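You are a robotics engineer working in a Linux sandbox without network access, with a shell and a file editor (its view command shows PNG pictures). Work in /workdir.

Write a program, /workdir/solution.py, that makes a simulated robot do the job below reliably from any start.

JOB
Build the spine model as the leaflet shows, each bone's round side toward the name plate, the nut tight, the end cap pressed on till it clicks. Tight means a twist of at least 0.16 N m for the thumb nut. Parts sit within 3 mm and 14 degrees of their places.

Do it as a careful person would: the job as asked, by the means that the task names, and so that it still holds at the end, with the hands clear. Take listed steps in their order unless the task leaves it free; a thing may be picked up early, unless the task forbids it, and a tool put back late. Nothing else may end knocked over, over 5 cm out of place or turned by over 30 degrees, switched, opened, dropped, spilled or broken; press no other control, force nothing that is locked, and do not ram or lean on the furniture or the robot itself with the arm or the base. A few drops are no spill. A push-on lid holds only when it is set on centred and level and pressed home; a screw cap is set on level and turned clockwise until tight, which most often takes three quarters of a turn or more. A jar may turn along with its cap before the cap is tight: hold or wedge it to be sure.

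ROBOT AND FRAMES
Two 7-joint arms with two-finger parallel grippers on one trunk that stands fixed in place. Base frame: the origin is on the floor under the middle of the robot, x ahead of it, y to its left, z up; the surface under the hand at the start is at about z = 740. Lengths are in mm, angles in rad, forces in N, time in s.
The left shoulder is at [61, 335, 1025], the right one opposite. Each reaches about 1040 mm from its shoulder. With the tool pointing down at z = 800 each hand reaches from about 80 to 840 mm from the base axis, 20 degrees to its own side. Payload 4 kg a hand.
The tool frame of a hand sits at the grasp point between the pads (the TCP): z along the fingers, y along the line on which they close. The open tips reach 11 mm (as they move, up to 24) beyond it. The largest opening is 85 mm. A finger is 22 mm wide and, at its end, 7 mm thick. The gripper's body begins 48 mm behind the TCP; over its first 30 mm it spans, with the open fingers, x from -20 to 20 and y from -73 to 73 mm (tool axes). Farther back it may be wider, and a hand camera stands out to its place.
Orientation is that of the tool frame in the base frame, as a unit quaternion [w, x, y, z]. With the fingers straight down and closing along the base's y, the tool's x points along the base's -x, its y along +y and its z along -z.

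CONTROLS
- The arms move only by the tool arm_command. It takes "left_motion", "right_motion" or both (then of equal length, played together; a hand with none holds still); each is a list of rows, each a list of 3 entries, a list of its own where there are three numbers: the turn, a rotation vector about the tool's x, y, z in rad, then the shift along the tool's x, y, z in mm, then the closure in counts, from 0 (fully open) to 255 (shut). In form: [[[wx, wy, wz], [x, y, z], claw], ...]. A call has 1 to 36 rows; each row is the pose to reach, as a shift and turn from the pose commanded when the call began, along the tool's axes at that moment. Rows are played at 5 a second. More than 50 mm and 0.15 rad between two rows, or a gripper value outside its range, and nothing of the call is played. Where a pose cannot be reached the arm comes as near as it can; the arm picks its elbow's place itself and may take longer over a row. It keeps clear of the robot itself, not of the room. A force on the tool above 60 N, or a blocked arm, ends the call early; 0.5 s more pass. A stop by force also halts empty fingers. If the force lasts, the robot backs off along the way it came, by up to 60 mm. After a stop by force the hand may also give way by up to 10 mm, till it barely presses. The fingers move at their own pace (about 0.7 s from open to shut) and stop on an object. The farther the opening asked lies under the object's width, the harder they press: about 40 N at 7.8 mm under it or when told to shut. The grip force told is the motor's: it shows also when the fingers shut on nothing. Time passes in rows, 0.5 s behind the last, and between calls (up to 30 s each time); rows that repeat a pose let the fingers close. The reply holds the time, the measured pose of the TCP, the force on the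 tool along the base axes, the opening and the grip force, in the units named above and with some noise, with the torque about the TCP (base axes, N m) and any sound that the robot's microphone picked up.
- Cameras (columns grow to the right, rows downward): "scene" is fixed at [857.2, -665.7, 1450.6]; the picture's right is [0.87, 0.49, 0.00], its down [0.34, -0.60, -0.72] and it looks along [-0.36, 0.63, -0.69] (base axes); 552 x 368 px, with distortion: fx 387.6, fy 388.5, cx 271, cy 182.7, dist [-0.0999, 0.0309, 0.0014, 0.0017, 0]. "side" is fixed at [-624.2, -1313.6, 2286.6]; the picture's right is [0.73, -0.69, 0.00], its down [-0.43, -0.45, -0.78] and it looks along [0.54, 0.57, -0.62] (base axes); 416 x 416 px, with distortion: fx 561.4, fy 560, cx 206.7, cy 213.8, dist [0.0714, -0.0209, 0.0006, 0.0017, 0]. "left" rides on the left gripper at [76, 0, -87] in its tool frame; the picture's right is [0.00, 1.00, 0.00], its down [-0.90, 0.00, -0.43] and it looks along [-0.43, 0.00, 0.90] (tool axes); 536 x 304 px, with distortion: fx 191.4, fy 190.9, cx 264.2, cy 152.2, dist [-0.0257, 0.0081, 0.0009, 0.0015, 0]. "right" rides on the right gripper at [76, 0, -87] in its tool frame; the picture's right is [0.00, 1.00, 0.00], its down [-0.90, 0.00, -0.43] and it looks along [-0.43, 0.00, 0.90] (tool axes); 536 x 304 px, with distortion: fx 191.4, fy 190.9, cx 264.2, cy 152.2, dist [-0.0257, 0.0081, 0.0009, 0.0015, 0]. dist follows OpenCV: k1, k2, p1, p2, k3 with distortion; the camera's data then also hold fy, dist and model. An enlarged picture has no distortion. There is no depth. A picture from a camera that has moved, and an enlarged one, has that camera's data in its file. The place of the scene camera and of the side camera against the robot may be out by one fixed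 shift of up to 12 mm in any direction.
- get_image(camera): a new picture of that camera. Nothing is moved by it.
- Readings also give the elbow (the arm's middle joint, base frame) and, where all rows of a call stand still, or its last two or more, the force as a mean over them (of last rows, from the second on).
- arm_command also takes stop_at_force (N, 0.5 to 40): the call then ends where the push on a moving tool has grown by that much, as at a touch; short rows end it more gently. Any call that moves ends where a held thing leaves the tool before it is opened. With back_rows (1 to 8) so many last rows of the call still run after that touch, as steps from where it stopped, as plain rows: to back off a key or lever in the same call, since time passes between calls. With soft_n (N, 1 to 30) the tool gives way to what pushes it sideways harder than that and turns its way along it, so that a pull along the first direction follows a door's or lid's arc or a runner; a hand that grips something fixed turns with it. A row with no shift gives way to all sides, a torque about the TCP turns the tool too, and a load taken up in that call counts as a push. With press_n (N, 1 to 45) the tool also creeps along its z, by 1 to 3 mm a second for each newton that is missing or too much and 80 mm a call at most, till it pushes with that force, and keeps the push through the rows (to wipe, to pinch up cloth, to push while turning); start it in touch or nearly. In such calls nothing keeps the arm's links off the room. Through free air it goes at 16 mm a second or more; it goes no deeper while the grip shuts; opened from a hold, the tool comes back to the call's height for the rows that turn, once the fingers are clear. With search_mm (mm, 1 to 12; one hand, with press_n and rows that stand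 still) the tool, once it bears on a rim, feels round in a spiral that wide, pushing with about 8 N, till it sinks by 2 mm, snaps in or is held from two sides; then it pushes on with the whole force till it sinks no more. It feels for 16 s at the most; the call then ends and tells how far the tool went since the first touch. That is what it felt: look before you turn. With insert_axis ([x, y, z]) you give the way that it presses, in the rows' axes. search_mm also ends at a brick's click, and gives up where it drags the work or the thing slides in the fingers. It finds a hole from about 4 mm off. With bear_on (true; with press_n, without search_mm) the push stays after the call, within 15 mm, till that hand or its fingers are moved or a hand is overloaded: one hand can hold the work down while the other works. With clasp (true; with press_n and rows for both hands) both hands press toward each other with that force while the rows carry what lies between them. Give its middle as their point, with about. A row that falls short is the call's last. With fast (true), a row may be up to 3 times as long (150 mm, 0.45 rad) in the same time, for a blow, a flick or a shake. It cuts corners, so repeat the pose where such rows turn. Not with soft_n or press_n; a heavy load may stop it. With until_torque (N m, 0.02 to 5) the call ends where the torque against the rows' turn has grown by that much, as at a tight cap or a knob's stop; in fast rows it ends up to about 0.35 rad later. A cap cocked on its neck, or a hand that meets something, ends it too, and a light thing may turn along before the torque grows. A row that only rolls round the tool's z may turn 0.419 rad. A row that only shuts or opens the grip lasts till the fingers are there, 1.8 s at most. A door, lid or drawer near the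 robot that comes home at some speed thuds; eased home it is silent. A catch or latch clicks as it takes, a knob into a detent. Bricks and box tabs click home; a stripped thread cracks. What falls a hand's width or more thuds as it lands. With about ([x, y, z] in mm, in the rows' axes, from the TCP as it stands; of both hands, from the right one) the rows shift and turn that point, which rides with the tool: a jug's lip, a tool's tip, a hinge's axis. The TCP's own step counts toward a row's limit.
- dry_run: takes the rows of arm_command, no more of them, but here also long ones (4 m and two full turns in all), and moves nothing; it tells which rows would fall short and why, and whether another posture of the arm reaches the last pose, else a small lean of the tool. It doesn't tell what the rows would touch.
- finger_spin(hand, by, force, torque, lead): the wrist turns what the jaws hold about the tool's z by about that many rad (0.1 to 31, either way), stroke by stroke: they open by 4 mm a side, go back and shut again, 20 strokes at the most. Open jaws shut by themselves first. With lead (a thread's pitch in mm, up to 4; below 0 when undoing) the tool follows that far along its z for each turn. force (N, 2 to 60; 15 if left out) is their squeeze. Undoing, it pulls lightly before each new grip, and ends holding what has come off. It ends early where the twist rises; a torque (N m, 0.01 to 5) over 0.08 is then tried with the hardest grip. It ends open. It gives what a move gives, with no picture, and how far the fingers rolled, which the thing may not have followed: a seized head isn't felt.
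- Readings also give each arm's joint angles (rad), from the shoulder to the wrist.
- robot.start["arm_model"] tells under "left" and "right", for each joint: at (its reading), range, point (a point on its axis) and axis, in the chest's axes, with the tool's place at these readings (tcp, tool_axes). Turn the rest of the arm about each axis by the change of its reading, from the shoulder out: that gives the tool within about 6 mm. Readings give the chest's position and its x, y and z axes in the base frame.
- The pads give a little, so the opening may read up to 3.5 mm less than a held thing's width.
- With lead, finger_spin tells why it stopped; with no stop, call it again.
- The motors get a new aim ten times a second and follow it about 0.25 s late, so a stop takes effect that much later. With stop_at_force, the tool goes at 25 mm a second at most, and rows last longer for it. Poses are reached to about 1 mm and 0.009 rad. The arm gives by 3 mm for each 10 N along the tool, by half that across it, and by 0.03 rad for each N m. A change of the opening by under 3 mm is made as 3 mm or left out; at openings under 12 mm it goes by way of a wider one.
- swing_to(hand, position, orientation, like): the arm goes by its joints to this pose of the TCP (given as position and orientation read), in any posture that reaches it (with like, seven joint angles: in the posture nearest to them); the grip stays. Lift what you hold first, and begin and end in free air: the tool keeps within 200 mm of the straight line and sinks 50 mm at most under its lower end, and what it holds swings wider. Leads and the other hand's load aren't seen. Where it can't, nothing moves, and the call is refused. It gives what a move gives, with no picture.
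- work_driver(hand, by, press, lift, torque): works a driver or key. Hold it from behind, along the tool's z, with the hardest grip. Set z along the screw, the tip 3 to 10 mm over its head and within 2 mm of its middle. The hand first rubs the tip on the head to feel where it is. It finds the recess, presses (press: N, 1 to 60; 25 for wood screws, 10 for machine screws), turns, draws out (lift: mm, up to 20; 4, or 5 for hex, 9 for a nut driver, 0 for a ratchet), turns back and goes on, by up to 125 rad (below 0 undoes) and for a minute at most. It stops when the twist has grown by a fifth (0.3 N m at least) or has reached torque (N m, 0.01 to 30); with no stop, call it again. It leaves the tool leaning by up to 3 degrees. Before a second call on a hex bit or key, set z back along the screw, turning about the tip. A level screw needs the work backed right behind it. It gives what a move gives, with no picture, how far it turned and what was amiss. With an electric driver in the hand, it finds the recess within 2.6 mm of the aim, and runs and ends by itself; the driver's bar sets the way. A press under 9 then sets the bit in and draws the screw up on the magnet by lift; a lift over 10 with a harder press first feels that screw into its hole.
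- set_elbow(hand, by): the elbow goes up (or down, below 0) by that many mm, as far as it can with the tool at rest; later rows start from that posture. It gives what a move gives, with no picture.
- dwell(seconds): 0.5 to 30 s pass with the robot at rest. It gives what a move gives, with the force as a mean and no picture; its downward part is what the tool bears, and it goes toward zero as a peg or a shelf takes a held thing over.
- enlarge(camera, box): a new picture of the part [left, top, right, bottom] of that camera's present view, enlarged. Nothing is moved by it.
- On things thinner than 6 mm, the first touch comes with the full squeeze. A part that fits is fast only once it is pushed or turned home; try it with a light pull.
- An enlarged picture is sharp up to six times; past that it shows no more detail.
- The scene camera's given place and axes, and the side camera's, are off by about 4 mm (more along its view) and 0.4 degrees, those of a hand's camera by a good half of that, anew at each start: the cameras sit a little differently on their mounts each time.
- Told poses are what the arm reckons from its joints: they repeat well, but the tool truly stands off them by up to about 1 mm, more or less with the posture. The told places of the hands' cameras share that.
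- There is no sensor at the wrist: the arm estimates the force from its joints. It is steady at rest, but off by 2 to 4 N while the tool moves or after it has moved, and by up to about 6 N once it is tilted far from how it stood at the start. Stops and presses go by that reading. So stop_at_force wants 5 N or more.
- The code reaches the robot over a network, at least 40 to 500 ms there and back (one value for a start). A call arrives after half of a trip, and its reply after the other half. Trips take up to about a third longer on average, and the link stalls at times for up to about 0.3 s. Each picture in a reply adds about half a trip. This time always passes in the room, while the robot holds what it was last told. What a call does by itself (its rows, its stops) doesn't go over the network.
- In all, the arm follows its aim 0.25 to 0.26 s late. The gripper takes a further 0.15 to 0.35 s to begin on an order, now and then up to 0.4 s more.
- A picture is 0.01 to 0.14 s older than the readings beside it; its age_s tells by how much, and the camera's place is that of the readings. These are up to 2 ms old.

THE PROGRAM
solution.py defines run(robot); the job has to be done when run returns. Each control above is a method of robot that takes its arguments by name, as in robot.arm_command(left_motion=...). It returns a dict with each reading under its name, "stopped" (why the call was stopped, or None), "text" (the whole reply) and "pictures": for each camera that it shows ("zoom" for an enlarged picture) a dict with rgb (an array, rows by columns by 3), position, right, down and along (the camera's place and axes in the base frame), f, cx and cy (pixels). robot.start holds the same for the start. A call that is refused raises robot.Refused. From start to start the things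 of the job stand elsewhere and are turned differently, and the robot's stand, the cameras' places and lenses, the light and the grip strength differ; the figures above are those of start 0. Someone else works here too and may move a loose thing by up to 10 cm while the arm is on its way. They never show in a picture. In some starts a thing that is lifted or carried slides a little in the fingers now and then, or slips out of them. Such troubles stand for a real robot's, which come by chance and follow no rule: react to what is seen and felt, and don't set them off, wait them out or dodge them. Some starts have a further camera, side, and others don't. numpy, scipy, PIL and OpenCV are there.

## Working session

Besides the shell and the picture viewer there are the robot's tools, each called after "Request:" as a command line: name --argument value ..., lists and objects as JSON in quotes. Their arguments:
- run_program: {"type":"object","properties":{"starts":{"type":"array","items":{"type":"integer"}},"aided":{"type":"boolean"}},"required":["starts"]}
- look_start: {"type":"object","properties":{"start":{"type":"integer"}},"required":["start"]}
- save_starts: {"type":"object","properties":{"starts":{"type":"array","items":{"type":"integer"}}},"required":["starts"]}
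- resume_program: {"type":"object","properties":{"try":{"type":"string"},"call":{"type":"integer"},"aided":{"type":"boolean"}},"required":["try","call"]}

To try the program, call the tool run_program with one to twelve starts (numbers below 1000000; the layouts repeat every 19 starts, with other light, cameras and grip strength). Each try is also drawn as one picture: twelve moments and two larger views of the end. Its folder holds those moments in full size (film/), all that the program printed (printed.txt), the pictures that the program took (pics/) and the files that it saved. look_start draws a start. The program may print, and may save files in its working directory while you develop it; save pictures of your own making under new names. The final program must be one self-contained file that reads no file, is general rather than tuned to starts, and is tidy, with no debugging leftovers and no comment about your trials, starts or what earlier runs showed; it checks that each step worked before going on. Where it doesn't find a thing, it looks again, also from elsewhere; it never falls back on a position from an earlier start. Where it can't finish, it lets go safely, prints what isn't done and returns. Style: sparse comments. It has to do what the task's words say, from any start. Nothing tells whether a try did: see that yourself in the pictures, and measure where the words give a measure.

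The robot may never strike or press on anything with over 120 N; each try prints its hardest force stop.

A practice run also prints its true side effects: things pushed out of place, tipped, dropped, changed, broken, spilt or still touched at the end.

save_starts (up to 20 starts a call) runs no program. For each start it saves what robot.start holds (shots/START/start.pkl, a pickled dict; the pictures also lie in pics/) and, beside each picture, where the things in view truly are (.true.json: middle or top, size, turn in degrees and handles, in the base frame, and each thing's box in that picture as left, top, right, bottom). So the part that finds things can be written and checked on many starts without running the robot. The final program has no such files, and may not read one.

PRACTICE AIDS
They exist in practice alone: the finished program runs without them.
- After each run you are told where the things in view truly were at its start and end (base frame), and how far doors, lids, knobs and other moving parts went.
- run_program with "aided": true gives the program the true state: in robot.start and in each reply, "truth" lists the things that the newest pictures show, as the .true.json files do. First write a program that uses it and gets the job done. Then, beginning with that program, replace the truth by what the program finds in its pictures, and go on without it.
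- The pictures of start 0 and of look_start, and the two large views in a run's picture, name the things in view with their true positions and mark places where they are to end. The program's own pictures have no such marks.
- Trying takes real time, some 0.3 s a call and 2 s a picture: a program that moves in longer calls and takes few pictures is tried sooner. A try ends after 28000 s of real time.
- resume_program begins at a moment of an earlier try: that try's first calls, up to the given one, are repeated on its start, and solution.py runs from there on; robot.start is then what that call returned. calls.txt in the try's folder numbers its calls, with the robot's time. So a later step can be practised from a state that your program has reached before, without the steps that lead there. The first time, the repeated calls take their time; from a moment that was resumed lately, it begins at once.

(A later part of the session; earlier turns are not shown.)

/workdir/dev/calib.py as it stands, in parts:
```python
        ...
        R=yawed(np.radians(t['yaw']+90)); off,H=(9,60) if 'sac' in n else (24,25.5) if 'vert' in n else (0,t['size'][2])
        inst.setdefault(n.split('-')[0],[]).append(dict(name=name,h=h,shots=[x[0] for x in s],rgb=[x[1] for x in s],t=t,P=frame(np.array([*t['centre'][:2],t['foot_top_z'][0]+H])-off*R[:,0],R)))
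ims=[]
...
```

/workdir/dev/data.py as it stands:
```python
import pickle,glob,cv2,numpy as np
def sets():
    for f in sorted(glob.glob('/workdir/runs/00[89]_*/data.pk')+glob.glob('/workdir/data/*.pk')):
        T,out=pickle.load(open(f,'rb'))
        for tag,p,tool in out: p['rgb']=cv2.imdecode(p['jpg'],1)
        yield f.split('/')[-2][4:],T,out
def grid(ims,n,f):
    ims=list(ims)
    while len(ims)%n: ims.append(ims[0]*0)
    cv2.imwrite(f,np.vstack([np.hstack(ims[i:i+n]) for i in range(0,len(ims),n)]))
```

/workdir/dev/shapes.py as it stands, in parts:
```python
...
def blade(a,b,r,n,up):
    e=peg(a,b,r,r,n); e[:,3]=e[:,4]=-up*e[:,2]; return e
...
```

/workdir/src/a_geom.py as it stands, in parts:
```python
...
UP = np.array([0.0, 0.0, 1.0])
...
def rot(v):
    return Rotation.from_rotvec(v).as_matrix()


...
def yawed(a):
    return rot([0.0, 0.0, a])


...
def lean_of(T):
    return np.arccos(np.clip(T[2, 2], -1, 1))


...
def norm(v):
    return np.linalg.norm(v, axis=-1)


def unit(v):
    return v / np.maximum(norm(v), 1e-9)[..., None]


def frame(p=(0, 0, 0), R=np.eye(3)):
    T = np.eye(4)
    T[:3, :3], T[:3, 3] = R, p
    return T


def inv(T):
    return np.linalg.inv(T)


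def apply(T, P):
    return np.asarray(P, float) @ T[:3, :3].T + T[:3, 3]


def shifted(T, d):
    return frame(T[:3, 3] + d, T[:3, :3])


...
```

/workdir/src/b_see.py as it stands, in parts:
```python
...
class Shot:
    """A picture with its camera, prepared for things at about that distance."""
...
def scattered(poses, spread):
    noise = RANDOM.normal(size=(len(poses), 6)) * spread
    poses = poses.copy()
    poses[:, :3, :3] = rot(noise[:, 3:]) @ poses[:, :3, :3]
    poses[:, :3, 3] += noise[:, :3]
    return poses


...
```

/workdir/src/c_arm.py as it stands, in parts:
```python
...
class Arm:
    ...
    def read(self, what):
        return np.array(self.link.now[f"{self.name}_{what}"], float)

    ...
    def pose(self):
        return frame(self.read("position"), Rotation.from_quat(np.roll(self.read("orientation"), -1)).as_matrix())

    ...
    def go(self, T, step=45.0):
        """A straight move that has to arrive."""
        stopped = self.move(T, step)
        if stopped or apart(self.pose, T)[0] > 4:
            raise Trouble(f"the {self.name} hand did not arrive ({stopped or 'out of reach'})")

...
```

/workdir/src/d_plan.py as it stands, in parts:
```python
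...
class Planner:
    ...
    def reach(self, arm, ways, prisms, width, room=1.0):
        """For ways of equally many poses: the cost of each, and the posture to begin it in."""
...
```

```bash
cd /workdir && mv src/c_arm.py src/d_arm.py && mv src/d_plan.py src/e_plan.py && cat > src/c_shapes.py <<'E'
# ---------------------------------------------------------------- shapes
# A part's frame sits on its top face in the middle of the hole, x away from the round side.
# An edge is a point, its tangent, how far the body bulges beside it, and the two faces that meet there.

ROD_LENGTH, THREAD_LENGTH, BASE_HEIGHT, BOARD_HEIGHT = 273.5, 36.0, 13.5, 9.0
IVORY, SHADOW = (5.4, 0.05, 0.2), (4.0, 0.2, 0.35)


def oval(a, b, power=2.3, corners=16):
    t = np.arange(corners) * 2 * np.pi / corners
    d = np.c_[np.cos(t), np.sin(t)]
    return np.sign(d) * np.abs(d) ** (2 / power) * [a, b]


def circle(radius):
    return oval(radius, radius, 2, 24 if radius > 4 else 12)


def oblong(a, b, x=0.0, y=0.0):
    return np.array([[a, b], [-a, b], [-a, -b], [a, -b]]) + [x, y]


def rim(corners, z, each=1, face=1, hole=False):
    """The edges round a level face that looks up (1) or down (-1), or round a hole in it."""
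    edges = []
    for a, b in zip(corners, np.roll(corners, -1, 0)):
        along = np.r_[unit(b - a), 0]
        edges += [[[*(a + k * (b - a)), z], along, 0 * UP, face * UP, face * UP if hole else np.cross(along, UP)]
                  for k in np.linspace(0, 1, each + 2)[1:-1]]
    return np.array(edges)


def peg(a, b, radii, count, round_end=True, face=0):
    """The outline of a round peg from a to b, or of the upper (1) or lower (-1) side of a blade."""
    a, b = np.array(a, float), np.array(b, float)
    along = unit(b - a)
    side = unit(np.cross(along, [0.01, 0.003, 1]))
    edges = [(a + k * (b - a), along, s * side * np.interp(k, [0, 1], radii))
             for k in np.linspace(0, 1, count) for s in (1, -1)]
    if round_end:
        edges += [(b, side * np.cos(w) - along * np.sin(w), radii[1] * (along * np.cos(w) + side * np.sin(w)))
                  for w in (-0.8, 0, 0.8)]
    return np.array([[*e, -face * e[2], -face * e[2]] for e in edges])


def drum(radius, top, bottom):
    return np.vstack([rim(circle(radius), top), rim(circle(radius), bottom, face=-1),
                      peg([0, 0, top - 1.5], [0, 0, bottom + 1.5], (radius, radius), 4, False)])


def mirrored(edges):
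    return np.vstack([edges, edges * [1, -1, 1]])


def paint(colour, tolerance, *spots):
    """Spots with their log brightness, red-green and green-blue."""
    return [[*spot, *colour, *tolerance] for spot in spots]


def ring_of(radius, z, count=4):
    return [(*p, z) for p in oval(radius, radius, 2, count)]


class Shape:
    """What a thing looks like, the room it takes and where it can be gripped.

    blocks: x, y, half length along x and y, rounding, top.
    holds: the middle between the pads, the azimuth of the approach, the width, and how deep the tips may go.
    turns: in how many ways it fits on the rod. rests: other ways it can lie, as a turn and its origin's height.
    """

    def __init__(self, name, edges, spots=(), height=0.0, blocks=(), holds=(), turns=1, rests=(), two_faced=False):
        self.name, self.height, self.turns, self.two_faced = name, height, turns, two_faced
        self.points, self.tangents, self.bulges, *self.faces = np.vstack(edges).astype(np.float32).transpose(1, 0, 2)
        self.spots, self.colours, self.tolerances = np.array(spots, np.float32).reshape(-1, 3, 3).transpose(1, 0, 2)
        self.blocks, self.holds = blocks, holds
        self.rests = [frame([0, 0, z], rot(turn)) for turn, z in [([0, 0, 0], height), *rests]]
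        self.balls = np.array([[x + k * a, y + k * b, (top - height) / 2, np.hypot(r, (top + height) / 2)]
                               for x, y, a, b, r, top in blocks for k in ((-1, 0, 1) if a + b else (0,))])

    def middle(self, pose):
        x, y, a, b, r, _ = np.transpose(self.blocks)
        return apply(pose, [((x + a + r).max() + (x - a - r).min()) / 2, 0, -self.height / 2])

    def prisms(self, pose):
        """The thing in this pose as upright obstacles."""
        tip, found = np.sin(lean_of(pose)), []
        for x, y, a, b, r, top in self.blocks:
            ends = apply(pose, [[x + k * a, y + k * b, z] for z in (top, -self.height) for k in (1, -1)])
            run = (ends[0] - ends[1])[:2] / 2
            found.append([*ends.mean(0)[:2], np.arctan2(run[1], run[0]), norm(run), 0,
                          r + tip * (top + self.height) / 2, ends[:, 2].max() + tip * r])
        return found


def vertebra(colour, tint, a, b, span):
    """a and b: half the body's depth and width; span: how far the side processes reach."""
    knob = np.array([a + 18.5, 0.52 * b + 4.4, 0.4])
    edges = [rim(oval(a, b), -1.3, 2), rim(oblong(4.3, 4.3), 0, 4, hole=True),
             mirrored(peg([a + 10.3, span - 20, -7.6], [a + 13.1, span - 2.7, -6.3], (4, 2.7), 6)),
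             mirrored(peg(knob - [3, 1, 6], knob, (4.2, 4.2), 2)),
             *(peg([a + 28, 0, z], [a + 41.8, 0, z], (3.9, 3.9), 4, face=f) for z, f in ((-10.8, 1), (-17, -1)))]
    spots = (paint(IVORY, (0.25, 0.1, 0.12), *ring_of(10, 0)) + paint(SHADOW, (0.7, 0.3, 0.3), (0, 0, 0))
             + paint(np.add(IVORY, tint), (0.4, 0.3, 0.3), (a + 35, 0, -12), (a + 41, 0, -12),
                     *((a + 12.5, s * (span - d), -6.5) for s in (1, -1) for d in (4, 8))))
    blocks = [(0, 0, 0, b - a + 1, a, 0), (a + 12, 0, 0, span - 4, 4.5, -3), (a + 12, 0, 0, 6, 13, -2),
              (knob[0], 0, 0, knob[1], 4.5, 5), (a + 32, 0, 10, 0, 4.5, -6)]
    return Shape(f"{colour}-tipped vertebra", edges, spots, 25.0, blocks, [((0, 0, -12.5), 0, 2 * b, 11)])


def all_round(z, width, depth):
    return [((0, 0, z), azimuth, width, depth) for azimuth in np.arange(12) * np.pi / 12]


SACRUM = Shape(
    "sacrum",
    [rim(oval(18.2, 25.5), -0.7, 2), rim(oblong(4.3, 4.3), 0, 4, hole=True),
     mirrored(peg([3.7, 29, -18], [3.8, 38, -14.4], (13.8, 13.4), 4)),
     mirrored(peg([22.2, 15.2, -7.9], [28.2, 17, -2.2], (4.4, 4.4), 3))],
    paint(IVORY, (0.25, 0.1, 0.12), *ring_of(11, 0), (27, 16.5, -2), (27, -16.5, -2),
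          *((4, y, -10) for y in (-44, -33, 33, 44))) + paint(SHADOW, (0.6, 0.3, 0.3), (0, 0, 0), (1, 1, 0)),
    60.0, [(0, 0, 0, 8, 18.5, 0), (4, 0, 0, 37, 15.5, -4), (26, 0, 0, 16.5, 7, 3)],
    [((4, y, -17), np.pi / 2, 29.6, 12) for y in (-35, 35)])
DISC = Shape(
    "disc", [rim(oval(17.15, 23.65), -3.6, 2), rim(oblong(4.3, 4.3), 0, 4, hole=True)],
    paint((5.3, -0.24, -0.12), (0.3, 0.13, 0.13), *ring_of(10, 0), (0, 17, 0), (0, -17, 0)),
    9.0, [(0, 0, 0, 7, 17.3, 0)], [((0, 0, -4.5), 0, 47, 3.7), ((0, 0, -4.5), np.pi / 2, 34, 3.7)],
    turns=2, two_faced=True)
VERTEBRAE = [vertebra("red", (-0.55, 1.1, -0.05), 17.6, 25.7, 43.2),
             vertebra("yellow", (-0.3, 0.15, 1.1), 17.1, 24.6, 41.4),
             vertebra("green", (-0.55, -0.7, 0.5), 16.6, 23.5, 44.1),
             vertebra("blue", (-0.45, -0.45, -0.8), 16.1, 22.1, 39.6),
             vertebra("purple", (-0.45, 0.5, -1.05), 15.5, 20.5, 35.0)]
COLLAR = Shape(
    "steel collar", [drum(11, 0, -9), rim(circle(3.3), 0, hole=True)],
    paint((5.2, 0.05, 0.05), (0.5, 0.15, 0.2), *ring_of(7.3, 0)),
    9.0, [(0, 0, 0, 0, 11, 0)], all_round(-4.5, 22, 3.7), turns=12, two_faced=True,
    rests=[([0, np.pi / 2, 0], 11)])
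NUT = Shape(
    "thumb nut", [drum(14.8, 0, -10), rim(circle(3), 0, hole=True), rim(circle(7.5), -13, face=-1, hole=True),
                  rim(circle(3), -13, face=-1, hole=True)],
    paint((4.8, 0.4, 1.4), (0.5, 0.25, 0.5), *ring_of(10.5, -2)),
    13.0, [(0, 0, 0, 0, 15, 0)], all_round(-5, 29.5, 6), turns=12,
    rests=[([0, np.pi / 2, 0], 14.5), ([0, np.pi, 0], 0)])
CAP = Shape(
    "end cap", [drum(7, -3, -16), rim(circle(4.3), 0)],
    paint((4.2, 0, 0), (0.45, 0.2, 0.2), (0, 0, -2), (0, 0, -13), *ring_of(4, -8)),
    16.0, [(0, 0, 0, 0, 7, 0)], all_round(-8, 14, 5), turns=12,
    rests=[([0, np.pi / 2, 0], 7), ([0, np.pi, 0], 0)])
ORDER = [SACRUM, *(shape for bone in VERTEBRAE for shape in (DISC, bone)), DISC, COLLAR, NUT, CAP]

STAND = Shape(
    "stand", [rim(oblong(65, 75, 8), 0, 14), rim(oblong(16, 65, -38), 0, 8, hole=True)],
    paint((4.4, 0, -0.05), (0.4, 0.15, 0.15), *((x, y, 0) for x in (-10, 25, 62) for y in (-62, -25, 25, 62)))
    + paint((5.2, 0.2, 0.7), (0.4, 0.25, 0.4), *((-46, y, 0) for y in (-58, -46, 46, 58))),
    BASE_HEIGHT, [(8, 0, 65, 75, 0, 0)])
BOARD = Shape("board", [rim(oblong(150, 370), 0, 40)])
PADS = Shape("finger pads", [mirrored(np.vstack([
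    *(peg([11, y, -24], [11, y, 6], (0, 0), 8, False) for y in (44.1, 49.2)),
    peg([-11, 42.55, -24], [-11, 42.55, 6], (0, 0), 6, False), peg([-6, 42.55, 11.5], [6, 42.55, 11.5], (0, 0), 6, False),
    peg([11, 45, 11.5], [11, 48.5, 11.5], (0, 0), 4, False), peg([11, 45, -26], [11, 48.5, -26], (0, 0), 4, False)]))])


def rod_shape(bare):
    """The upper end of the rod, of which that length is bare; its frame is on the tip."""
    thread = min(bare, THREAD_LENGTH)
    edges = [rim(circle(2.2), 0), peg([0, 0, -2], [0, 0, 2 - thread], (2.9, 2.9), int(thread / 2), False)]
    if bare > THREAD_LENGTH + 15:
        edges += [peg([*p, -THREAD_LENGTH - 4], [*p, -min(bare, 80)], (0, 0), 3, False) for p in oblong(4, 4)]
    return Shape("rod", edges)


E
cat > dev/lib.py <<'E'
import glob,numpy as np
for f in sorted(glob.glob('/workdir/src/*.py')): exec(compile(open(f).read(),f,'exec'))
def draw(shot,rgb,shape,pose,k=1,col=(0,0,255),im=None,L=.4):
    if im is None: im=cv2.resize(rgb[:,:,::-1],None,fx=k,fy=k,interpolation=cv2.INTER_CUBIC)
    r,a,w=(v[0] for v in shot.edges(shape,pose[None])); t=unit(np.cross(a,r))
    def px(r): c=r@shot.axes.T; return np.clip(((shot.centre+shot.f*c[:,:2]/c[:,2:]+.5)*k-.5)*16,-1e6,1e6).astype(int)
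    for u,v,ww in zip(px(r-L*t),px(r+L*t),w):
        if ww>.1: cv2.line(im,tuple(map(int,u)),tuple(map(int,v)),col,1,cv2.LINE_AA,4)
    return im
def shape_of(n):
    for s in ORDER+[STAND]:
        if s.name in n: return s
def truth_pose(t):
    s=shape_of(t['name']); R=yawed(np.radians(t['yaw']+90)); off=9 if s is SACRUM else 24 if s in VERTEBRAE else 8 if s is STAND else 0
    z=t['centre'][2]+s.height/2-(2.5 if s in VERTEBRAE else 0) if t['tilt'] else t['foot_top_z'][0]+s.height
    return frame(np.array([*t['centre'][:2],z])-off*R[:,0],R)
E
cat > dev/t1.py <<'E'
from lib import *
from data import *
ims=[]
for name,T,out in sets():
    for tag,p,tool in out:
        if tag[0]=='fingers':
            s=Shot(p,tool,np.zeros(3),110)
            P,sc=fit([s],PADS,tool,[2.5,2.5,2.5,.003,.003,.003])
            e=-apply(inv(tool),P[:3,3])
            # residual against truth using the hand's close views
            d=[]
            by={}
            for tg,q,tl in out:
                if isinstance(tg[0],int) and tg[1]==tag[1] and tg[0]<15 and not T[tg[0]]['tilt']: by.setdefault(tg[0],[]).append((Shot(q,tl,e,200),tl))
            for i,S in by.items():
                Q,c=fit([x[0] for x in S],shape_of(T[i]['name']),truth_pose(T[i]),[3,3,3,.003,.003,.03])
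                if c>.3: d.append((Q-truth_pose(T[i]))[:3,3]@S[0][1][:3,:3])
            print(name,tag[1],round(sc,2),e.round(1),'resid in tool axes',np.mean(d,0).round(1),np.std(d,0).round(1),len(d))
            if len(ims)<2: ims.append(draw(s,p['rgb'],PADS,P,2.5))
grid(ims[:1],1,'/tmp/a.png')
E
dev/py dev/t1.py
```

```text
start0 left 0.83 [-0.8 -0.3 -0.7] resid in tool axes [ 0.1 -0.7  1.2] [0.2 0.4 0.3] 4
start0 right 0.83 [-1.   1.1  1.8] resid in tool axes [-1.6 -0.6  0.9] [0.6 0.2 0.6] 3
start2 left 0.75 [-0.1  1.2  1.6] resid in tool axes [-0.1  0.5  0.6] [0.5 0.4 0.5] 6
start2 right 0.84 [-1.5  1.9  0.5] resid in tool axes [-1.   1.5  1.3] [0.5 0.6 0.3] 2
start1 left 0.73 [-3.6 -2.3 -0.2] resid in tool axes [-0.5  0.2 -0.1] [0.5 0.6 1.6] 3
start1 right 0.84 [0.6 2.1 2.8] resid in tool axes [0.3 1.2 1.2] [1.  0.5 0.4] 3
start10 left 0.74 [ 4.3  0.7 -4.3] resid in tool axes [-0.3  0.3  0.9] [0.5 0.6 0.2] 5
start10 right 0.86 [-0.5  0.8 -2.3] resid in tool axes [-0.4  0.3  0.3] [0.4 0.8 0.1] 2
start13 left 0.8 [-0.5  0.9 -0.9] resid in tool axes [-0.4 -0.8  0.8] [0.1 0.5 0.7] 2
start13 right 0.83 [0.2 1.9 2.4] resid in tool axes [0.5 1.3 1. ] [0.6 0.9 0.7] 5
start18 left 0.73 [0.6 1.1 0.7] resid in tool axes [-0.1  0.3  0.1] [0.3 0.2 0.1] 2
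start18 right 0.86 [-0.5 -1.3 -0.4] resid in tool axes [-0.6 -0.3  0.9] [0.7 0.5 0.3] 5
start27 left 0.79 [-2.6  0.9  0.8] resid in tool axes [-0.2 -0.1  2.7] [0.4 0.2 0.7] 3
start27 right 0.81 [ 0.2  1.2 -0.2] resid in tool axes [-2.   0.4  1.7] [0.7 0.6 0.5] 3
start28 left 0.76 [ 1.5 -0.6 -2.2] resid in tool axes [-1.6  1.   1.6] [0.3 0.5 0.7] 4
start28 right 0.84 [-1.5 -1.5  3.4] resid in tool axes [-0.3 -1.8  1. ] [0.4 0.5 0.5] 2
start6 left 0.77 [ 0.6 -1.8 -0.8] resid in tool axes [-0.6 -1.   1.1] [0.7 0.8 0.3] 6
start6 right 0.86 [-2.6  0.  -0.5] resid in tool axes [1.5 0.8 0.8] [0.8 0.1 0.7] 3
```

View /tmp/a.png

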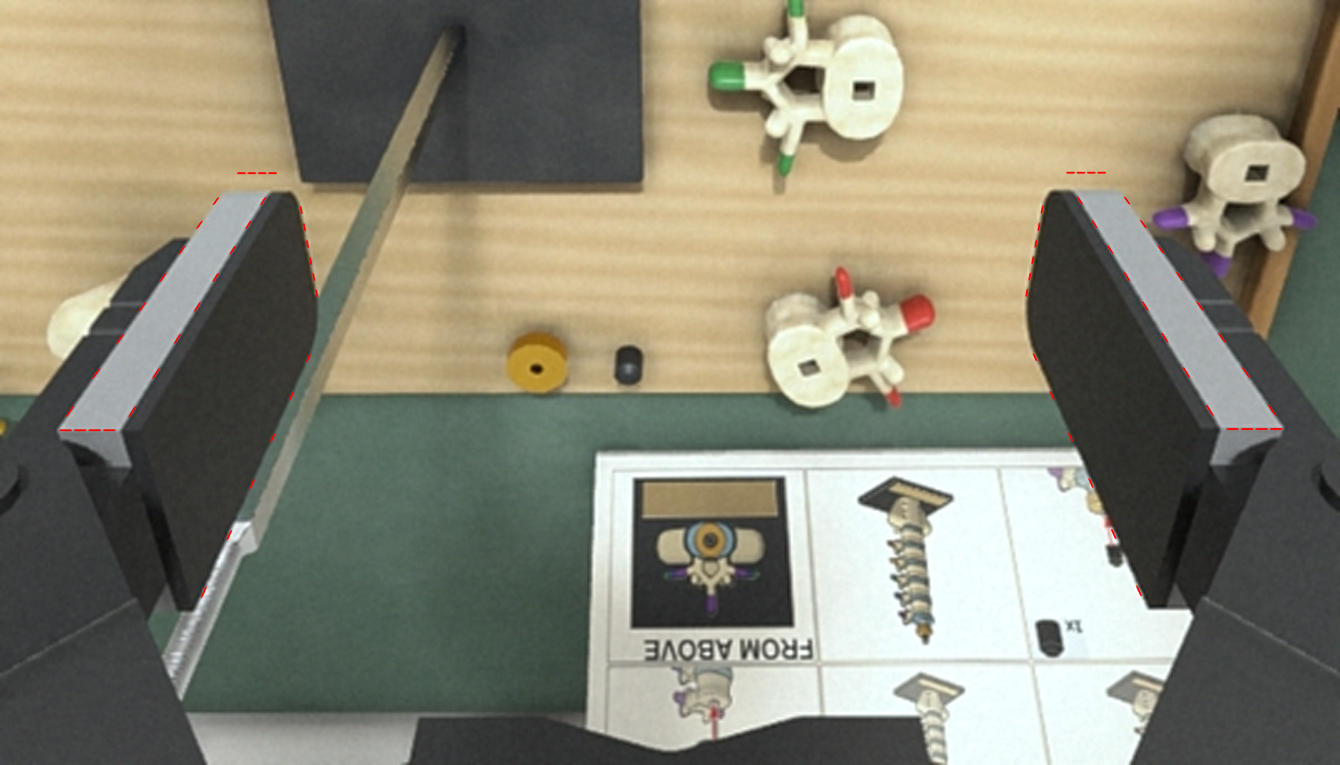

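```bash
cd /workdir && sed -i 's/peg(\[11, 45, 11.5\], \[11, 48.5, 11.5\]/peg([11, 45, 8.2], [11, 48.5, 8.2]/' src/c_shapes.py && cat > dev/t1.py <<'E'
from lib import *
from data import *
import time
ims=[]; res={}; ims2=[]
for name,T,out in sets():
    E={}
    for tag,p,tool in out:
        if tag[0]=='fingers':
            P,sc=fit([Shot(p,tool,np.zeros(3),110)],PADS,tool,[2.5,2.5,2.5,.003,.003,.003]); E[tag[1]]=-apply(inv(tool),P[:3,3])
    by={}
    for tg,q,tl in out:
        if isinstance(tg[0],int): by.setdefault(tg,[]).append((Shot(q,tl,E[tg[1]],200),tl,q['rgb']))
    for (i,h),S in by.items():
        t=T[i]; sh=shape_of(t['name']); P=truth_pose(t); shots=[x[0] for x in S]
        if i==15:
            P=shifted(P,ROD_LENGTH*UP); sh=rod_shape(200); Q,c=fit(shots,sh,P,[3,3,3,.003,.003,.03])
        else:
            t0=time.time(); Q,c=fit(shots,sh,scattered(P[None],[3,3,3,0,0,.06]),[4,4,4,.22,.22,.1],4000); dt=time.time()-t0
        if t['tilt']:
            print(name,sh.name,t['tilt'],'fit',np.degrees(lean_of(Q)).round(1),round(c,2),(sh.middle(Q)-t['centre']).round(1)); ims2.append(draw(shots[0],S[0][2],sh,Q,1)[:,110:430])
        elif c<.3: print('low',name,sh.name,round(c,2))
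        else: res.setdefault(sh.name,[]).append([*(Q-P)[:3,3],np.degrees(lean_of(Q)),c])
        if sh in (COLLAR,NUT,CAP) and name in ('start0','start13','start6','start27'): ims.append(draw(shots[0],S[0][2],sh,Q,1)[:,110:430])
for k,v in res.items(): v=np.array(v); print(k,len(v),v.mean(0).round(1),v.std(0).round(1),'maxlean',v[:,3].max().round(1),'min',v[:,4].min().round(2))
print(dt)
grid((ims+ims2)[:20],5,'/tmp/a.png')
E
dev/py dev/t1.py
```

```text
start0 disc 15 fit 14.0 0.94 [-0.6 -0.4 -1.3]
start0 disc 22 fit 21.7 0.93 [ 1.4 -0.3  0.1]
start2 green-tipped vertebra 20 fit 19.7 0.72 [ 1.3  0.7 -3.4]
start1 disc 26 fit 20.1 0.9 [ 1.2 -0.8 -3.6]
start10 disc 14 fit 13.3 0.9 [ 1.1 -0.1 -1. ]
start13 blue-tipped vertebra 10 fit 10.0 0.77 [-0.3 -0.5 -4.6]
start13 disc 24 fit 17.5 0.93 [ 1.4 -1.1 -0.4]
start18 green-tipped vertebra 18 fit 18.7 0.77 [ 0.3 -0.1 -3.1]
start18 blue-tipped vertebra 6 fit 5.6 0.76 [ 0.2  0.6 -3.4]
start27 thumb nut 42 fit 48.6 0.59 [ 1.1 -0.7 -1. ]
low start27 rod 0.28
start28 end cap 88 fit 32.0 0.46 [ 6.7  0.9 -2.3]
low start28 thumb nut 0.25
low start6 rod 0.26
green-tipped vertebra 5 [ 0.6 -0.4 -1.3  0.5  0.8] [0.8 0.7 0.5 0.3 0. ] maxlean 1.1 min 0.7
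purple-tipped vertebra 6 [ 0.5  0.4 -0.9  0.5  0.7] [0.5 0.6 0.4 0.2 0. ] maxlean 0.7 min 0.69
thumb nut 7 [ 0.2  0.4 -0.2  1.   0.9] [0.6 0.5 1.2 0.6 0.1] maxlean 1.9 min 0.72
end cap 8 [ 0.3  0.  -0.7  0.5  0.7] [1.1 0.4 0.5 0.2 0.1] maxlean 0.9 min 0.61
rod 16 [ 0.7  0.1 -0.6  0.   0.4] [0.7 0.4 0.5 0.  0.1] maxlean 0.0 min 0.3
sacrum 9 [ 0.9 -0.3 -1.4  0.9  0.6] [1.9 1.2 0.5 0.9 0.1] maxlean 2.6 min 0.52
yellow-tipped vertebra 3 [ 1.3 -1.2 -1.4  0.5  0.7] [0.2 0.6 0.7 0.  0. ] maxlean 0.5 min 0.68
steel collar 9 [ 0.9  0.2 -0.7  3.4  0.8] [0.7 0.9 0.9 3.6 0. ] maxlean 10.0 min 0.76
disc 7 [ 0.6 -0.5 -0.9  1.1  0.9] [0.7 0.8 0.3 0.4 0. ] maxlean 1.8 min 0.94
red-tipped vertebra 4 [-0.  -0.9 -1.4  0.7  0.8] [0.8 0.7 1.  0.2 0. ] maxlean 1.0 min 0.72
blue-tipped vertebra 5 [ 0.3 -0.3 -1.4  0.6  0.7] [0.9 1.1 0.5 0.1 0. ] maxlean 0.8 min 0.73
0.37734079360961914
```

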